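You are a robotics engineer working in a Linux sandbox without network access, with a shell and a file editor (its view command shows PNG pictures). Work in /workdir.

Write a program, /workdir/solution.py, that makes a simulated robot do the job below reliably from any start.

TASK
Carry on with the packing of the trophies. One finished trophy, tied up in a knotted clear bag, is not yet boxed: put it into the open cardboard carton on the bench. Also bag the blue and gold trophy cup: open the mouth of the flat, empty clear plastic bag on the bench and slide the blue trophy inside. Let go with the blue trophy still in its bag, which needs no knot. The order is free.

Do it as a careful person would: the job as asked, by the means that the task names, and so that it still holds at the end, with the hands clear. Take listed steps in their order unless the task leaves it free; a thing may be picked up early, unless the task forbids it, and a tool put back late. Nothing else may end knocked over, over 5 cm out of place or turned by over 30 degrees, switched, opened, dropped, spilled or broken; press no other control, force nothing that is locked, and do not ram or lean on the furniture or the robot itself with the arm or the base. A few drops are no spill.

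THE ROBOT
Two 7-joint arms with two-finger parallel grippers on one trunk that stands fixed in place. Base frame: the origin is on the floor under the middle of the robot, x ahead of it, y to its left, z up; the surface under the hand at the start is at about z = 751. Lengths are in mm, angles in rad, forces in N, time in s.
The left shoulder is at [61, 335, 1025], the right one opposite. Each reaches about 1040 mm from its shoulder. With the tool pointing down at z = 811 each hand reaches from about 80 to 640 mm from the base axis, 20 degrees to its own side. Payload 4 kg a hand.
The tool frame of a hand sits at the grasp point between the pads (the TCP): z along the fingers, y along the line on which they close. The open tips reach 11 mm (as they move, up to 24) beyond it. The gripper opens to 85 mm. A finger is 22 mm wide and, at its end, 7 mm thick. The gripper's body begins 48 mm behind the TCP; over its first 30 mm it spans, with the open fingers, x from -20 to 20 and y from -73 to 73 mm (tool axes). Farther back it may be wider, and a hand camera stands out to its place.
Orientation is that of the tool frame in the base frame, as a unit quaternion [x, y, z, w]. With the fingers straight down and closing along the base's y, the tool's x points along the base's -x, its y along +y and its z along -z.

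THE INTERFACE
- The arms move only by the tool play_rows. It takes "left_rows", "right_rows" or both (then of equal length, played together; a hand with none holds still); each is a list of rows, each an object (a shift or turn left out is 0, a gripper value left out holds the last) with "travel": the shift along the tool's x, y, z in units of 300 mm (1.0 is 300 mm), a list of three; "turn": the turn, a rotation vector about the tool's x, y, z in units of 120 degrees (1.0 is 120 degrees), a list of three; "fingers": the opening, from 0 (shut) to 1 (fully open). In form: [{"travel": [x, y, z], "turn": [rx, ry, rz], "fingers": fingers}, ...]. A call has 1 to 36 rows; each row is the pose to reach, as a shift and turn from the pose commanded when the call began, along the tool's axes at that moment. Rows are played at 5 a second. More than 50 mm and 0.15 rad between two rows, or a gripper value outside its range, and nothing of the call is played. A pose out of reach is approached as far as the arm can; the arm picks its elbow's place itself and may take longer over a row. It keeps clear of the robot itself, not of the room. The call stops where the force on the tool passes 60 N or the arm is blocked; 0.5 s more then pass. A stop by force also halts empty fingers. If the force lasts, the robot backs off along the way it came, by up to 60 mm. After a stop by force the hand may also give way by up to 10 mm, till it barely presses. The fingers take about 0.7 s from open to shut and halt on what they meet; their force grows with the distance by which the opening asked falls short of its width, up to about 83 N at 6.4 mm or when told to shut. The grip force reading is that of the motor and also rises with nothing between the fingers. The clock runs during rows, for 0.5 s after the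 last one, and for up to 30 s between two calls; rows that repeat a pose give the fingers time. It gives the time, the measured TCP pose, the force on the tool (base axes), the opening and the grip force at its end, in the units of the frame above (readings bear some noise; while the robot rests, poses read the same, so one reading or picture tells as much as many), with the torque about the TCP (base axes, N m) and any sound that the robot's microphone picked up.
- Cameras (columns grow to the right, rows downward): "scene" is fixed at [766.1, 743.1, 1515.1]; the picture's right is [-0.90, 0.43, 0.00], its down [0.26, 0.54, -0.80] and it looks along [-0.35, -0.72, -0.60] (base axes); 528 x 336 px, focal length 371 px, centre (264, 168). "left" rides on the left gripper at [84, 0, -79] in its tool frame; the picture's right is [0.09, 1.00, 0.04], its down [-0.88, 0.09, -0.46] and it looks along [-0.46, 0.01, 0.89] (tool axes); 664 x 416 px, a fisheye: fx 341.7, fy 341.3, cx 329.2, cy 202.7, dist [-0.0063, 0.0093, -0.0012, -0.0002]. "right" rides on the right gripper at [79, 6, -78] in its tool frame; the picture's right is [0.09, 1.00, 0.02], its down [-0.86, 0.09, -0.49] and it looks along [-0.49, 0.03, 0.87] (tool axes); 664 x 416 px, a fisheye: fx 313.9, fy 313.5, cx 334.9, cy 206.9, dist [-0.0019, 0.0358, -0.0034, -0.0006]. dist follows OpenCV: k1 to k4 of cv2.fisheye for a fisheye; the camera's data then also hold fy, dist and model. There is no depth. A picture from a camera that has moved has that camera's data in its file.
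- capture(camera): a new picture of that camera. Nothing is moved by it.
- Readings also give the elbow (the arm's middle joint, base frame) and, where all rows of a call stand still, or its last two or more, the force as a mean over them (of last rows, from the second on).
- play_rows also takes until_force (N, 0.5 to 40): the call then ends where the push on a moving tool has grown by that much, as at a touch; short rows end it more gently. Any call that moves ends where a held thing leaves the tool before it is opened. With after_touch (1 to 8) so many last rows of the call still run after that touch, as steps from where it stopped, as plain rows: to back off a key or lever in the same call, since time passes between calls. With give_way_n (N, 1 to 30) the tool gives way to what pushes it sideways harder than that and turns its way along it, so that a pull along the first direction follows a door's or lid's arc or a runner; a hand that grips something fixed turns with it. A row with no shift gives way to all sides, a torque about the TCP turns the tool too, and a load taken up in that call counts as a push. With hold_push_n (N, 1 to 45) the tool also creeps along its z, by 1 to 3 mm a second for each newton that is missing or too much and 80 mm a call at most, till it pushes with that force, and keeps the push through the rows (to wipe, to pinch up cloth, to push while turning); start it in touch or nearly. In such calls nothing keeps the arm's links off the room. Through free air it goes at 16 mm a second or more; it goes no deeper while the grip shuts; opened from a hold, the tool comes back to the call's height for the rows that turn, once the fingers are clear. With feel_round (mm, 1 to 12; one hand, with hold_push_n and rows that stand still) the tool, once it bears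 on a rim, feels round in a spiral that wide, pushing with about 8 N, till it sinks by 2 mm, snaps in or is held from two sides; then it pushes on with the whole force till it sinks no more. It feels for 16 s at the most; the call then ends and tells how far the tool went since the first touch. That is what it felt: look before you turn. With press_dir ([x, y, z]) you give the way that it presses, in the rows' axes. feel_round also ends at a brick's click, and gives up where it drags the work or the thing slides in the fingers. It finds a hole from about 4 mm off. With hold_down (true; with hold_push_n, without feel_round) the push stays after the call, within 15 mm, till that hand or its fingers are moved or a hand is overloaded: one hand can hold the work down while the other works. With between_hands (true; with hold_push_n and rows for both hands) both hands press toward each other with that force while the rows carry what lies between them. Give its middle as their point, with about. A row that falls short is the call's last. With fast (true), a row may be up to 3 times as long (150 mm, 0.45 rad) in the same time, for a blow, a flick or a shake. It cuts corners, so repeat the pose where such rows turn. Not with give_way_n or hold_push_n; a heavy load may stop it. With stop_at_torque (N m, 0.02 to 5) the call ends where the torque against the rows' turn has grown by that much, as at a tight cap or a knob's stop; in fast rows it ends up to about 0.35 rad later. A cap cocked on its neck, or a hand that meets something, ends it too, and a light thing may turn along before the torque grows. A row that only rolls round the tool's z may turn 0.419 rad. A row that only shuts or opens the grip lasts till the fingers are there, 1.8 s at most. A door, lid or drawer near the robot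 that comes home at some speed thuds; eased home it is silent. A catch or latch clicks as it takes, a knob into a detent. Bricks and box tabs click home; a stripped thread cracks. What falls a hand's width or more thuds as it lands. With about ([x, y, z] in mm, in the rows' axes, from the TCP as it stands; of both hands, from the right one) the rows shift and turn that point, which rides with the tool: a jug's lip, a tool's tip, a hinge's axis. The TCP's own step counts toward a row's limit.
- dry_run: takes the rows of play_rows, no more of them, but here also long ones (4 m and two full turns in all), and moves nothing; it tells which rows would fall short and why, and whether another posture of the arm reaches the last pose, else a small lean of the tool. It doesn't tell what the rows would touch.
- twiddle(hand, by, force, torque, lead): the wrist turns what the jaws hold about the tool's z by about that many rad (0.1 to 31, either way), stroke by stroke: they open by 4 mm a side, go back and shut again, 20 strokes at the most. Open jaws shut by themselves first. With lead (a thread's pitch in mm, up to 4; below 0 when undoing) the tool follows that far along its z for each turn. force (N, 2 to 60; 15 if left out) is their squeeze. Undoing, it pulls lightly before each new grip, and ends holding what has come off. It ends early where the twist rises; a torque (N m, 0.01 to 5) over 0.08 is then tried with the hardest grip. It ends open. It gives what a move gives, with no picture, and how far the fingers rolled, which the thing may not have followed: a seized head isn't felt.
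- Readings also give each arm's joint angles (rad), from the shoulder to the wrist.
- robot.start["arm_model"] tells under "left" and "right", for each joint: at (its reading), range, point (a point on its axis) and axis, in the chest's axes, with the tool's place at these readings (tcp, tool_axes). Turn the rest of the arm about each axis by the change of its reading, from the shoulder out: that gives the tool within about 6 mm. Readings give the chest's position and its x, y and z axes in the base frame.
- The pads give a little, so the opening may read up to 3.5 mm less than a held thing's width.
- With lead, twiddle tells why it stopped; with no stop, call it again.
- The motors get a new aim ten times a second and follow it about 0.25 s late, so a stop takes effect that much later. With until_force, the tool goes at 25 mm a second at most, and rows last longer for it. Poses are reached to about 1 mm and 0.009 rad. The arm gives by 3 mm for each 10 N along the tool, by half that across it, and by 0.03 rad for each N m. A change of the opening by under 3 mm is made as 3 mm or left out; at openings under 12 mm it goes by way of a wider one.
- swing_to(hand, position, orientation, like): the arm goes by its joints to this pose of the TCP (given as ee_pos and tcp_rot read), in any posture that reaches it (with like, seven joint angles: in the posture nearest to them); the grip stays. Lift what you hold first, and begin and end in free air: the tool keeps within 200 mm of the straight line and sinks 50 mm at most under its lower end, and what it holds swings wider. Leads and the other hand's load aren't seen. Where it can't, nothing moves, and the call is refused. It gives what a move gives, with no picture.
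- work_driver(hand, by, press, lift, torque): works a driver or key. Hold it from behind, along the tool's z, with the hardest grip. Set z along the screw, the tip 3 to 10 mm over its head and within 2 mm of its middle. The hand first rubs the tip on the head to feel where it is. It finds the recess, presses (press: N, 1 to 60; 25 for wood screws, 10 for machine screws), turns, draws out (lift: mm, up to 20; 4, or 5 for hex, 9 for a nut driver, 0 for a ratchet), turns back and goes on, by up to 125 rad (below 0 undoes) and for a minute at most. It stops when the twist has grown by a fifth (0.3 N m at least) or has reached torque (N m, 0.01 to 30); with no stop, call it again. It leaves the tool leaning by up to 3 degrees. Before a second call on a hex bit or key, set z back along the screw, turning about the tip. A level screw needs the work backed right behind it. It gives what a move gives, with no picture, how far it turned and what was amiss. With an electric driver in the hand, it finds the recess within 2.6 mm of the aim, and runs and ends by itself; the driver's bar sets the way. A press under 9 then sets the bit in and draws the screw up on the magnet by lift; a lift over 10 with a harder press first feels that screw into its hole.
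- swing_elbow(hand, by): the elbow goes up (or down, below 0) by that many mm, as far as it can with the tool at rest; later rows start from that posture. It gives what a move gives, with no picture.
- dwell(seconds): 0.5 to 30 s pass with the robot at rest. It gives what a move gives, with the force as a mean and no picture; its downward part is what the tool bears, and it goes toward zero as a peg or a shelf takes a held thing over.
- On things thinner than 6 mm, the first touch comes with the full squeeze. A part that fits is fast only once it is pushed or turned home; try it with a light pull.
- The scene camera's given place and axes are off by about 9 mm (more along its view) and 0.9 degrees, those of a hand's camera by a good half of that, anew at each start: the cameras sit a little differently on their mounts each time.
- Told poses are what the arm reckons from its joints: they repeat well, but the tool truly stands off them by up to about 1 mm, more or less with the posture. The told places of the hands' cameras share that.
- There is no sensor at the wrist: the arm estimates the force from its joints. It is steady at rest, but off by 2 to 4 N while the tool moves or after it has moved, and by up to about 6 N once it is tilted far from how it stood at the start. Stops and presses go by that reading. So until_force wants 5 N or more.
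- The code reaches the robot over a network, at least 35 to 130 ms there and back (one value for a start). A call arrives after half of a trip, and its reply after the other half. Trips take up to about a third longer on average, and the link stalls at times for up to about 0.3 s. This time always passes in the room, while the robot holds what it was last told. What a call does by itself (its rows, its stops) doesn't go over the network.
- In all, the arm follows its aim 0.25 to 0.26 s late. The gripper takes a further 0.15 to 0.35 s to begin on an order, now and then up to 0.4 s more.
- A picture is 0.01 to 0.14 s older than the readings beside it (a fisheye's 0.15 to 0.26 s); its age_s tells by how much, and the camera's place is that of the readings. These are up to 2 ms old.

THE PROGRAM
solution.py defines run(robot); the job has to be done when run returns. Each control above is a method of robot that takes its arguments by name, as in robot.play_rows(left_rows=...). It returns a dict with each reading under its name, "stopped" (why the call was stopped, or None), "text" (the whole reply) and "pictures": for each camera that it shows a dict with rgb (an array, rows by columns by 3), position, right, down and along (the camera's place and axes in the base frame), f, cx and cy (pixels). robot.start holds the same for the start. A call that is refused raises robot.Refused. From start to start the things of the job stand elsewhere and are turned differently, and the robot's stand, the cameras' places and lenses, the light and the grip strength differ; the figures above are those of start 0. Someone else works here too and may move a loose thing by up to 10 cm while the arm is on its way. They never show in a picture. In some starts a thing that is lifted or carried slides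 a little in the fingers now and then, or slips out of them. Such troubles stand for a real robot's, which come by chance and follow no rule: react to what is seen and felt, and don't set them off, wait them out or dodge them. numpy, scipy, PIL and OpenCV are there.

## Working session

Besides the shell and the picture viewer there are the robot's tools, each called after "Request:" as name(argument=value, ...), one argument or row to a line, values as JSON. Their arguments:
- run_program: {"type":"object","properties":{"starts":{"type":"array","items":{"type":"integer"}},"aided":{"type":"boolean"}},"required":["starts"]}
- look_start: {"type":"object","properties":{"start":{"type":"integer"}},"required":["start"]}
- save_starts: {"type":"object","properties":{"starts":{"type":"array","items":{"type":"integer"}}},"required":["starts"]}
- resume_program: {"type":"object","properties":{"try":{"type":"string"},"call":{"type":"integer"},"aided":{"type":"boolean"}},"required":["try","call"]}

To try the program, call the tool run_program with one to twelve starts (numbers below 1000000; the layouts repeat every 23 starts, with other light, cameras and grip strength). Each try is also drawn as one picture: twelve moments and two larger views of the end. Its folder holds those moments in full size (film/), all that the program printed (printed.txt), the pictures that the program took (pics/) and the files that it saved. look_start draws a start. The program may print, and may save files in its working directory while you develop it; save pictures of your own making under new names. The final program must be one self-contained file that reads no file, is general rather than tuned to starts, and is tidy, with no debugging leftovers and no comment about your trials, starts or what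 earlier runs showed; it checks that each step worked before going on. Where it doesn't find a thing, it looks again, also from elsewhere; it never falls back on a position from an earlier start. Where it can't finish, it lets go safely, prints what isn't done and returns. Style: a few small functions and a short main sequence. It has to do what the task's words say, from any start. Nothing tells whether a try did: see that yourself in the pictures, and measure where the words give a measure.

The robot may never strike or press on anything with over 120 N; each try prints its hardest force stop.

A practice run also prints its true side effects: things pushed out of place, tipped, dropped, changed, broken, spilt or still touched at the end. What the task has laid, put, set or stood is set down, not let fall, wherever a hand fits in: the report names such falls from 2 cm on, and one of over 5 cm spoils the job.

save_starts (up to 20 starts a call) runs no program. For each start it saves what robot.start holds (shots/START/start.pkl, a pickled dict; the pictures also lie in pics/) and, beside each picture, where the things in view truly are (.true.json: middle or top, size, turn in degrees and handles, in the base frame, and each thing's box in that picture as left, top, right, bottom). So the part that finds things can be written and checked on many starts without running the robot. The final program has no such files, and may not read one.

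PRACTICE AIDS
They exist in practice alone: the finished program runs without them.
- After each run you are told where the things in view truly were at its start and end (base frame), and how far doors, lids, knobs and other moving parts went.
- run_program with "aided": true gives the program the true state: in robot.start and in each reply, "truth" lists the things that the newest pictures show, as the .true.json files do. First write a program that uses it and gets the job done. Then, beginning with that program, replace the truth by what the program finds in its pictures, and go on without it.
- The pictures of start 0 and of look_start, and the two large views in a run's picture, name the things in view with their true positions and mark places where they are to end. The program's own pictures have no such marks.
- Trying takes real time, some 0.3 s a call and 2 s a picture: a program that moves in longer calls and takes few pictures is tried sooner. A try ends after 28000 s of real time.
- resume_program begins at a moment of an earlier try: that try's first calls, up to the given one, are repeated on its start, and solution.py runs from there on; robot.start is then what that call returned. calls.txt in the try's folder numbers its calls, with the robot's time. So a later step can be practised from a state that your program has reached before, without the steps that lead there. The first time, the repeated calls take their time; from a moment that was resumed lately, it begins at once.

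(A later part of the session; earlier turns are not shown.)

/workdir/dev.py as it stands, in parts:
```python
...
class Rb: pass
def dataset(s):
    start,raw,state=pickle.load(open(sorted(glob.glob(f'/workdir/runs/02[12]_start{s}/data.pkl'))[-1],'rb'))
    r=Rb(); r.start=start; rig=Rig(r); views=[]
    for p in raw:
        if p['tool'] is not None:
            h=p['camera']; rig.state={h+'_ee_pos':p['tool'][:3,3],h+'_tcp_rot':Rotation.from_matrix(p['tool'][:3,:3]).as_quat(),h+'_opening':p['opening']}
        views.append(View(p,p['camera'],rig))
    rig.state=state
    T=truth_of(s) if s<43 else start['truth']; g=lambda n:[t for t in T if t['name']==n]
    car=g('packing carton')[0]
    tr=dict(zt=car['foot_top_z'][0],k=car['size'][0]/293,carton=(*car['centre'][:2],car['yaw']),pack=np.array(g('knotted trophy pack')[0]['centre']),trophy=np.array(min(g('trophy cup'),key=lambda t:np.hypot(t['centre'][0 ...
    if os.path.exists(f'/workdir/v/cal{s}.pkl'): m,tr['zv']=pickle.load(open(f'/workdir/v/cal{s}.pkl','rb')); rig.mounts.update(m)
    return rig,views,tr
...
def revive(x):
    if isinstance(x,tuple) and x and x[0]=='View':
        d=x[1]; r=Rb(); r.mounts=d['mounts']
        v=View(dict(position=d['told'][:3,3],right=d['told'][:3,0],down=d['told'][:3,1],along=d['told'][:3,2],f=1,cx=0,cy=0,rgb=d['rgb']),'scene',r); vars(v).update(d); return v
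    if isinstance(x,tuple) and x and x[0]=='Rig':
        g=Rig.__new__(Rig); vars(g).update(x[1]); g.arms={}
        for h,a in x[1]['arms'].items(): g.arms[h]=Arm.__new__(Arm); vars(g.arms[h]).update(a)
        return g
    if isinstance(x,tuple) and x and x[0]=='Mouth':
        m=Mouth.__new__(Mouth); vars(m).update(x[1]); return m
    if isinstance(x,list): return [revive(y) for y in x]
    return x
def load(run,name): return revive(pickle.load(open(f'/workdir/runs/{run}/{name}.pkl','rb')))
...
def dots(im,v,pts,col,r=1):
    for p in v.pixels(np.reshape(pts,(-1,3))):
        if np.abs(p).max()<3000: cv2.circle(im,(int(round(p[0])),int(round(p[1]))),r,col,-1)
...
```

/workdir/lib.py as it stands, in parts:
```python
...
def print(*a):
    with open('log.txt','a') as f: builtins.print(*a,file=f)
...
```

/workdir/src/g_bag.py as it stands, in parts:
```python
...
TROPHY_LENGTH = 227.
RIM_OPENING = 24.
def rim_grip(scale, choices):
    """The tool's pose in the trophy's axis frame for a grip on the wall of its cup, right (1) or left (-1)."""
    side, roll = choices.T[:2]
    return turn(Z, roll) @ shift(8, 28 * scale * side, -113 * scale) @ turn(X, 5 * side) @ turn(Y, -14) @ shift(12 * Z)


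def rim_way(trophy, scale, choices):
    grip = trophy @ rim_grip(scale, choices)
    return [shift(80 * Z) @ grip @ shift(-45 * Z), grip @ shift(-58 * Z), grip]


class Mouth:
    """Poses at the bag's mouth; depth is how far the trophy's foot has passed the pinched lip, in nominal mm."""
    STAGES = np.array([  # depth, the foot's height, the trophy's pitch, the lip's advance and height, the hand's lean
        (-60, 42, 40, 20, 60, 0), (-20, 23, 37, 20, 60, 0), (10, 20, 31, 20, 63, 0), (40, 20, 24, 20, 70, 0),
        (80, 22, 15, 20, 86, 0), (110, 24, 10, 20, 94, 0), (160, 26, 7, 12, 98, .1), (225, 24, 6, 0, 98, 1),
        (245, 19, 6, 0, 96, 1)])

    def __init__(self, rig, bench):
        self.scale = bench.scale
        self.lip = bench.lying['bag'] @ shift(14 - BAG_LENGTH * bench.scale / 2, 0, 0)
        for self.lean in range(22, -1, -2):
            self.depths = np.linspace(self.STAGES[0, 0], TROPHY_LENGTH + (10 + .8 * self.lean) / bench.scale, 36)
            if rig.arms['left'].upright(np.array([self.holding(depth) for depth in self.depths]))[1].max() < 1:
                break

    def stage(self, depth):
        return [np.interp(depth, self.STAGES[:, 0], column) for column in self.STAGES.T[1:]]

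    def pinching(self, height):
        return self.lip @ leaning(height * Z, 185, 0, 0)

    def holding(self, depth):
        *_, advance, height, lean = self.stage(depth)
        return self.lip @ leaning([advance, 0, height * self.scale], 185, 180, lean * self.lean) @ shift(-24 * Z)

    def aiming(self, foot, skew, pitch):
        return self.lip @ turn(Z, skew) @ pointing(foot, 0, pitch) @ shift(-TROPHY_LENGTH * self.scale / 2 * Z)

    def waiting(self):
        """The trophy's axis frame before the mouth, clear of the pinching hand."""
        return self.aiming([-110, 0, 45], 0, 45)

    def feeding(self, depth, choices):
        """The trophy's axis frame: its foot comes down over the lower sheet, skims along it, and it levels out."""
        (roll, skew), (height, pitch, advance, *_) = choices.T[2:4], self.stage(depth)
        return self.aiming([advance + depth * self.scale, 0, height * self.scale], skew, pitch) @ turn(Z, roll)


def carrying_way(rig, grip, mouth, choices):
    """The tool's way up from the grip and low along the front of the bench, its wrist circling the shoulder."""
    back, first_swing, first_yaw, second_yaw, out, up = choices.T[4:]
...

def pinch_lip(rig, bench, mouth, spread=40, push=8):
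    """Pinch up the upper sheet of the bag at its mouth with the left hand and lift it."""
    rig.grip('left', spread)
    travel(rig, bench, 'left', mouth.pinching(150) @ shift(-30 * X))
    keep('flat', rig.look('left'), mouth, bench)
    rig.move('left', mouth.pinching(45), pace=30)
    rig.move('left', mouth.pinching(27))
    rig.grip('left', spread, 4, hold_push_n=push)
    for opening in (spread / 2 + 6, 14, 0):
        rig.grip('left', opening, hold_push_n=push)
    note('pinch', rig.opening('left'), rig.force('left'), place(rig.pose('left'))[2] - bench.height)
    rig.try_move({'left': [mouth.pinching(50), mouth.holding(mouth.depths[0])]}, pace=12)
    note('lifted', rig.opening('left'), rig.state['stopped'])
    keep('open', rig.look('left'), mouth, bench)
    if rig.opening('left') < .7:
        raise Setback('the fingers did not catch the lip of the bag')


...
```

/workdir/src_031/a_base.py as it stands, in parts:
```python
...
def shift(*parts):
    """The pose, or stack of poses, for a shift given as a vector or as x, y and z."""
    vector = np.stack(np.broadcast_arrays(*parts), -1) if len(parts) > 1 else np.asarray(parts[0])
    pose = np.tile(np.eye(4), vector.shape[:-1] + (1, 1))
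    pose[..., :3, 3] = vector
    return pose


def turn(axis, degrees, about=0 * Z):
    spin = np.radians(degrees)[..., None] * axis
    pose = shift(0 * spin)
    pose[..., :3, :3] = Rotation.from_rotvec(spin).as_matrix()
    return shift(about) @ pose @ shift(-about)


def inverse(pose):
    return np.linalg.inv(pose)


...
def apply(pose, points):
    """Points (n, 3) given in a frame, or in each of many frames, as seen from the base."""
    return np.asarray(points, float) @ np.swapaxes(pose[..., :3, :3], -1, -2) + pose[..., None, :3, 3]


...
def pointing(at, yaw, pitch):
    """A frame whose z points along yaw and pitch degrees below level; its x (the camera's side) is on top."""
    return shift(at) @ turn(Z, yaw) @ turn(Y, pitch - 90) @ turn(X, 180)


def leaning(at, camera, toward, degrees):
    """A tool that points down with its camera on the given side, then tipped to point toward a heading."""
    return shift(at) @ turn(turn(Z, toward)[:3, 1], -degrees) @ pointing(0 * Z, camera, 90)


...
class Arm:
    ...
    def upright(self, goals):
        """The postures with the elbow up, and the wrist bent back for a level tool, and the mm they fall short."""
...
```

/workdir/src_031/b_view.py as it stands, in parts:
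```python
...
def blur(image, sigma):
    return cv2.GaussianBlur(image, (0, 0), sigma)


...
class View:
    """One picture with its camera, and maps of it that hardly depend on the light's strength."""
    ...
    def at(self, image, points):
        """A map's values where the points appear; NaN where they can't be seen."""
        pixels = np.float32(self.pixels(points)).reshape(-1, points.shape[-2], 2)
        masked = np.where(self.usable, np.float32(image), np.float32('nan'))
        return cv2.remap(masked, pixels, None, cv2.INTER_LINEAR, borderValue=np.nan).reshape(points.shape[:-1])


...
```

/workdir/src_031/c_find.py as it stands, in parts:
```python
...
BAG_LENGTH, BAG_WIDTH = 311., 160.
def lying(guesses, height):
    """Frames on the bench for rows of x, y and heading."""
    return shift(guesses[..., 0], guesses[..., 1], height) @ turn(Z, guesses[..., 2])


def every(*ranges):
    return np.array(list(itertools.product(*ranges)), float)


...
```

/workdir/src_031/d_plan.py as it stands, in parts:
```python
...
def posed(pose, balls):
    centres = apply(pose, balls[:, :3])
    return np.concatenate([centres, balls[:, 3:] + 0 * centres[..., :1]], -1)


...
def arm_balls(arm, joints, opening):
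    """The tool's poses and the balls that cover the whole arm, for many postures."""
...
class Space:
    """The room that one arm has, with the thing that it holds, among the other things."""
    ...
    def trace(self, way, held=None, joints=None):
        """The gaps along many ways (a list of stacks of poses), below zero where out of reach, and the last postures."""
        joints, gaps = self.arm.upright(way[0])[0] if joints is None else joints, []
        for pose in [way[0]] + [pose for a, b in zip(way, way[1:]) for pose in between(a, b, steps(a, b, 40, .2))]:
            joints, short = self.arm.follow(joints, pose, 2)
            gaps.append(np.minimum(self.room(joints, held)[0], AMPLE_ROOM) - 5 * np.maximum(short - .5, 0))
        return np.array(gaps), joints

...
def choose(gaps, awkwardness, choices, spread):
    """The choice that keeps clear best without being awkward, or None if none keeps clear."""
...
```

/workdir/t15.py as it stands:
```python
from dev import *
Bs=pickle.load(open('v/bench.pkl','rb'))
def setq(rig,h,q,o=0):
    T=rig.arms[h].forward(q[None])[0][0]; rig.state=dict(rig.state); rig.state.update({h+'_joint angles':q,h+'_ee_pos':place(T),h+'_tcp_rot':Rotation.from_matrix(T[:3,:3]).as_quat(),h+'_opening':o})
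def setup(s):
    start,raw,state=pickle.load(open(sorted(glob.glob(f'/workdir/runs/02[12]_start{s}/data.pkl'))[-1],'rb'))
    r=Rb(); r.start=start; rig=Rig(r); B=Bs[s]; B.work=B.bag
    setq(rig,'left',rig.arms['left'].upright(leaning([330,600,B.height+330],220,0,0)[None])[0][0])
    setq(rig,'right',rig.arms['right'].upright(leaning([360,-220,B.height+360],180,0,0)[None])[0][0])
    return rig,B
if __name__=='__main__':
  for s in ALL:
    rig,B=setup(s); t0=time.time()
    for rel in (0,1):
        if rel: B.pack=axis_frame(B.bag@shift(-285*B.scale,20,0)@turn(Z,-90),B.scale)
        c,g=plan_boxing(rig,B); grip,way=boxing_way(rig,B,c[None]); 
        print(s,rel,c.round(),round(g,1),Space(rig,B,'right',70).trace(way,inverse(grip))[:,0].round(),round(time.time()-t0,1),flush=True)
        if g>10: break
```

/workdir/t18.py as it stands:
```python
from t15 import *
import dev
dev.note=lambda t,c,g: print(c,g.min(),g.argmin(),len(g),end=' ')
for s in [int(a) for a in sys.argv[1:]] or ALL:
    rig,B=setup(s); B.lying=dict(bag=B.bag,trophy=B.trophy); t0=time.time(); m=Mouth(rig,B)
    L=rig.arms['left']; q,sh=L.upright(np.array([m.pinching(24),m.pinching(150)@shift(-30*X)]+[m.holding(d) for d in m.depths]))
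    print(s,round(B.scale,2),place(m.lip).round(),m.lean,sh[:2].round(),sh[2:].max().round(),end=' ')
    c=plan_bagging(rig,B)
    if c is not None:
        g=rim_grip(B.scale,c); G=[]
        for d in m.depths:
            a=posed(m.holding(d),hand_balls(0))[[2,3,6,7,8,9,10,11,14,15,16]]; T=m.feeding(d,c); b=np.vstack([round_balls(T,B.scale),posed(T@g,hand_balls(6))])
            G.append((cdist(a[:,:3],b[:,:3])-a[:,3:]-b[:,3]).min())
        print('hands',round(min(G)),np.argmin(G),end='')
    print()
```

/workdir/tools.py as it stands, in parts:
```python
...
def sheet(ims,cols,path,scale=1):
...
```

View /workdir/v/s.png

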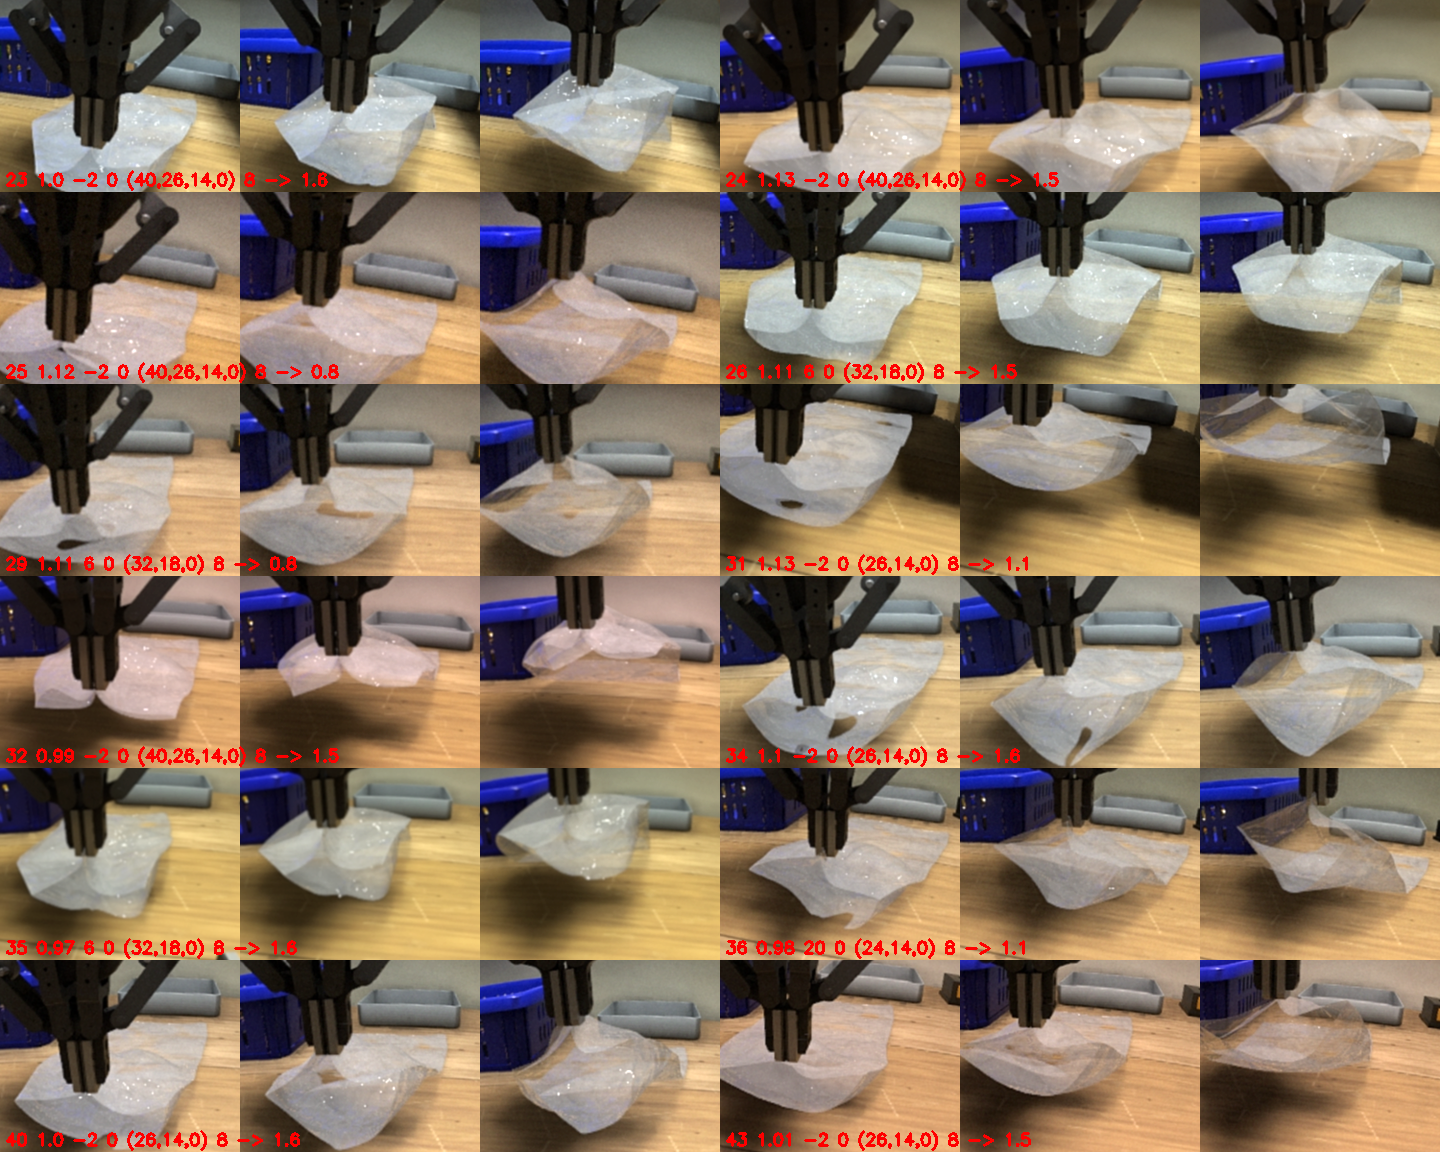

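```bash
cd /workdir && python - <<'E'
s=open('src/g_bag.py').read()
a=s.index('class Mouth:'); b=s.index('def pinch_lip')
new='''class Mouth:
    """Poses at the bag's mouth; depth is how far the trophy's foot has passed the pinched lip."""
    STAGES = np.array([  # depth, the trophy's pitch and its axis' drop under the lip, the lip's advance and height, lean
        (-62, 31, 36, 40, 98, 0), (-20, 25, 36, 40, 98, 0), (40, 15, 36, 40, 102, 0), (110, 8, 48, 35, 106, 0),
        (160, 6, 51, 25, 104, .1), (225, 6, 51, 8, 100, 1), (245, 6, 51, 4, 96, 1)])

    def __init__(self, rig, bench):
        self.scale = bench.scale
        self.lip = bench.lying['bag'] @ shift(5 - BAG_LENGTH * bench.scale / 2, 0, 0)
        for self.lean in range(22, -1, -2):
            self.depths = np.linspace(self.STAGES[0, 0], TROPHY_LENGTH + (10 + .8 * self.lean) / bench.scale, 36)
            if rig.arms['left'].upright(np.array([self.holding(depth) for depth in self.depths]))[1].max() < 1:
                break

    def stage(self, depth):
        pitch, drop, advance, height, lean = (np.interp(depth, self.STAGES[:, 0], column) for column in self.STAGES.T[1:])
        return self.lip @ shift(advance, 0, height * self.scale), pitch, drop, lean

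    def holding(self, depth):
        lifted, _, _, lean = self.stage(depth)
        return lifted @ leaning(0 * Z, 185, 180, lean * self.lean) @ shift(-24 * Z)

    def feeding(self, depth, choices):
        """The trophy's axis frame: it dives in under the lifted lip, foot first, and levels out."""
        (roll, skew), (lifted, pitch, drop, _) = choices.T[2:4], self.stage(depth)
        middle = self.scale * np.array([-drop, 0, depth - TROPHY_LENGTH / 2])
        return lifted @ pointing(0 * Z, skew, pitch) @ shift(middle) @ turn(Z, roll)


def carrying_way(rig, grip, mouth, choices):
    """The tool's way up from the grip and low along the front of the bench, its wrist circling the shoulder."""
    back, first_swing, first_yaw, second_yaw, out, up = choices.T[4:]
    foot = shift(*rig.arms['right'].shoulder[:2], mouth.lip[2, 3] + up)
    reach = max(330, mouth.lip[0, 3] - 230) + out
    stops = (first_swing - 8, first_yaw + 90, 20, 205), (38, second_yaw + 85, 20, 205), (80, 52, 26, 260)
    turning = mouth.lip @ pointing([-90, 110, 60], 18, 38) @ shift(-TROPHY_LENGTH * mouth.scale / 2 * Z)
    return [shift(-back, 30, 70) @ grip] + [
        foot @ turn(Z, swing) @ shift(reach, 0, height) @ pointing(0 * Z, yaw - swing, pitch) @ shift(310 * Z)
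        for swing, yaw, pitch, height in stops] + [turning @ rim_grip(mouth.scale, choices)]


def plan_bagging(rig, bench):
    mouth, space, around = Mouth(rig, bench), *(Space(rig, bench, 'right', RIM_OPENING, 'trophy') for _ in range(2))
    holding = mouth.holding(mouth.depths[0])
    _, (left,) = arm_balls(rig.arms['left'], rig.arms['left'].upright(holding[None])[0], 0)
    around.balls = np.vstack([around.balls, left, posed(holding, np.array([(-15, side, 60, 45) for side in (-45, 0, 45)]))])

    def gaps(choices):
        grip, way = rim_grip(bench.scale, choices), rim_way(bench.lying['trophy'], bench.scale, choices)
        feeding = [mouth.feeding(depth, choices) @ grip for depth in mouth.depths[::5]]
        carrying = carrying_way(rig, way[-1], mouth, choices)
        picked, joints = around.trace(way)
        carried, joints = around.trace(carrying, inverse(grip), joints)
        return np.vstack([picked, carried, space.trace(carrying[-1:] + feeding, None, joints)[0]])

    choices = every([1, -1], [-20, 0, 20], [0], [0], [0, 40], [-10, 0], [0, 20], [0, 15], [0], [0, 70])
    return choose(gaps, lambda rows: rows[:, 1:] / [10, 8, 2.5, 40, 15, 15, 15, 30, 40], choices,
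                  [0, 6, 6, 2, 15, 6, 6, 6, 12, 20])


'''
s=s[:a]+new+s[b:]
open('src/g_bag.py','w').write(s)
E
sed -i 's/m.pinching(24),m.pinching(150)@shift(-30\*X)/m.lip@leaning(24*Z,185,0,0),m.lip@leaning([20,0,130],185,0,0)/' t18.py; nproc; (python t18.py 23 24 25 26 27 28 29 30 31 32 33 > v/a.txt & python t18.py 34 35 36 37 38 39 40 41 42 43 44 45 > v/b.txt; wait; cat v/a.txt v/b.txt)
```

```text
2
23 1.0 [505.  36. 752.] 22 [0. 0.] 0.0 [-1.  1. -0. -0.  4. -3.  4.  1.  3. -6.] 30.0 0 41 hands 4 35
24 1.13 [548.  95. 865.] 20 [0. 0.] 0.0 [ 1. 12. -2.  1.  4.  5.  4.  2. 13.  6.] 22.0 23 42 hands 21 35
25 1.13 [540.  94. 857.] 22 [0. 0.] 0.0 [ 1. 13. -3.  2. -4.  2.  7.  5.  0. 26.] 26.0 23 42 hands 20 35
26 1.11 [540.  61. 850.] 20 [0. 0.] 0.0 [ 1.  7. -6. -0.  7.  0.  4.  3. -8. 12.] 23.0 24 43 hands 10 35
27 1.1 [670. 165. 834.] 6 [0. 0.] 0.0 [  1.  30.   0.  -2.  -5.   6.   1.  -0. -35. -39.] 17.0 4 42 hands 33 0
28 1.1 [523.   1. 825.] 20 [0. 0.] 0.0 [ 1. -9. -8. -3.  2. -9.  3.  3. -6. -9.] 29.0 25 45 hands 5 35
29 1.11 [542. 107. 830.] 22 [0. 0.] 0.0 [ 1. 11.  1. -1.  4.  0.  5. -2. -1. 17.] 23.0 20 41 hands 23 35
30 1.13 [473.  11. 854.] 22 [0. 0.] 0.0 [ -1.   5.  -7.  -2.  38.   8.  10.   3.  -6. -20.] -15.0 28 46 
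31 1.13 [547.  72. 848.] 20 [0. 0.] 0.0 [ 1.  8. -0.  0. -1. -1.  0. -2.  6. -5.] 23.0 20 43 hands 17 35
32 0.99 [499.  64. 751.] 22 [0. 0.] 0.0 [-1. -1. -1.  1. 11. -5.  1.  3. -0.  7.] 29.0 0 41 hands 6 35
33 1.14 [554. 128. 868.] 20 [0. 0.] 0.0 [ 1. 15.  3. -0. -2. -1.  4.  3.  6.  9.] 22.0 23 42 hands 32 35
34 1.09 [499. 105. 819.] 22 [0. 0.] 0.0 [ -1.  18.   1.  -0.   5.   1.   5.  -0.  19. -13.] 25.0 18 42 hands 4 35
35 0.98 [488. 112. 741.] 22 [0. 0.] 0.0 [-1.  0. -0. -0. -0. -1.  0. -0.  3.  0.] 27.0 17 38 hands 4 35
36 0.99 [488.  39. 751.] 22 [0. 0.] 0.0 [ 1.  4.  1.  3. -1. -4.  1. -1.  1. -7.] 28.0 18 41 hands 9 35
37 1.13 [492.  90. 854.] 22 [0. 0.] 0.0 [ -1.   5.  -1.  -1.   6.  -4.   4.  -5.  31. -79.] 19.0 27 46 hands 4 35
38 1.13 [527.   0. 846.] 18 [0. 0.] 0.0 [ -1.  16.   0.   0.   0.   3.   1.   1.  31. -18.] 28.0 28 47 hands 2 35
39 1.1 [540.  15. 834.] 18 [0. 0.] 0.0 [1. 0. 0. 0. 0. 0. 0. 0. 0. 0.] 23.0 21 44 hands 8 35
40 0.99 [495.  -9. 749.] 22 [0. 0.] 0.0 [ 1.  2.  2.  2. 13. -1.  1.  1. -4. -3.] 27.0 20 42 hands 9 35
41 0.99 [512. -37. 743.] 22 [0. 0.] 0.0 [ -1.  -7.   1.   0.  41. -25.  18.   9.  -7.  96.] 22.0 12 44 hands 10 35
42 1.13 [481.  86. 849.] 22 [0. 0.] 0.0 [ -1.   9.  -0.  -1.  10.  -9.  12.  -2.  31. -79.] 20.0 26 45 hands 2 35
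43 1.01 [482. 101. 756.] 22 [0. 0.] 0.0 [-1. -1. -3.  0. 15. -1.  5. 14. 49. -9.] 29.0 26 42 hands 8 35
44 1.14 [531.  73. 868.] 20 [0. 0.] 0.0 [ -1.  16.   1.   0.  10.  -3.   1.  -2.   6. -40.] 24.0 20 43 hands 3 35
45 0.98 [525.  33. 743.] 22 [0. 0.] 0.0 [1. 0. 0. 0. 0. 0. 0. 0. 0. 0.] 27.0 18 39 hands 7 35
```

```bash
cd /workdir && cat >> dev.py <<'E'
import json
from PIL import Image
def pic(f):
    d=json.load(open(f[:-4]+'.json')); d['rgb']=np.array(Image.open(f).convert('RGB')); r=Rb(); r.mounts={'scene':np.zeros(6)}; return View(d,'scene',r)
E
python - <<'E'
from dev import *
ims=[]
for d in sorted(glob.glob('runs/034*')):
    s=int(d[-2:]); v=pic(sorted(glob.glob(d+'/pics/*_left.png'))[-1]); st=pickle.load(open(sorted(glob.glob(f'runs/02[12]_start{s}/data.pkl'))[-1],'rb'))
    p=[p for p in st[1] if p['camera']=='left'][0]; C=shift(p['position']); C[:3,:3]=np.transpose([p['right'],p['down'],p['along']])
    tool=v.told@inverse(C)@p['tool']; F=blur((v.blueness+v.greenness)*(1-v.blue),2)
    pts=np.array([[apply(tool,[(10,y,24+z)])[0] for y in (-10,-5,0,5,10)] for z in range(0,100,10)])
    print(s,np.nanmean(v.at(F,pts),1),'double',np.percentile(F[200:330,250:450],90).round(2))
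    im=v.rgb.copy(); dots(im,v,pts[:,2],(255,0,0),2); im=im[70:330,170:530].copy(); cv2.putText(im,str(s),(5,18),0,.6,(255,0,0),2); ims.append(im)
sheet(ims,4,'v/s.png',1)
E
```

```text
23 [0.33 0.5  0.5  0.49 0.47 0.44 0.41 0.39 0.35 0.24] double 0.52
24 [0.46 0.5  0.51 0.5  0.48 0.45 0.44 0.43 0.42 0.41] double 0.53
25 [0.35 0.46 0.45 0.45 0.44 0.43 0.42 0.41 0.4  0.38] double 0.47
26 [ 0.26  0.4   0.41  0.43  0.44  0.41  0.39  0.14  0.   -0.01] double 0.46
29 [0.34 0.37 0.38 0.37 0.35 0.34 0.32 0.31 0.3  0.31] double 0.41
31 [0.4  0.45 0.46 0.46 0.45 0.43 0.4  0.39 0.37 0.37] double 0.48
32 [ 0.28  0.35  0.03 -0.12 -0.12 -0.05 -0.01  0.    0.    0.  ] double 0.51
34 [0.44 0.43 0.44 0.45 0.44 0.43 0.41 0.41 0.4  0.39] double 0.45
35 [0.28 0.39 0.38 0.39 0.4  0.4  0.4  0.4  0.4  0.39] double 0.44
36 [0.22 0.42 0.44 0.44 0.43 0.43 0.42 0.41 0.41 0.4 ] double 0.47
40 [0.43 0.45 0.46 0.45 0.43 0.42 0.41 0.39 0.36 0.35] double 0.48
43 [0.32 0.38 0.41 0.42 0.41 0.39 0.37 0.34 0.32 0.29] double 0.42
```

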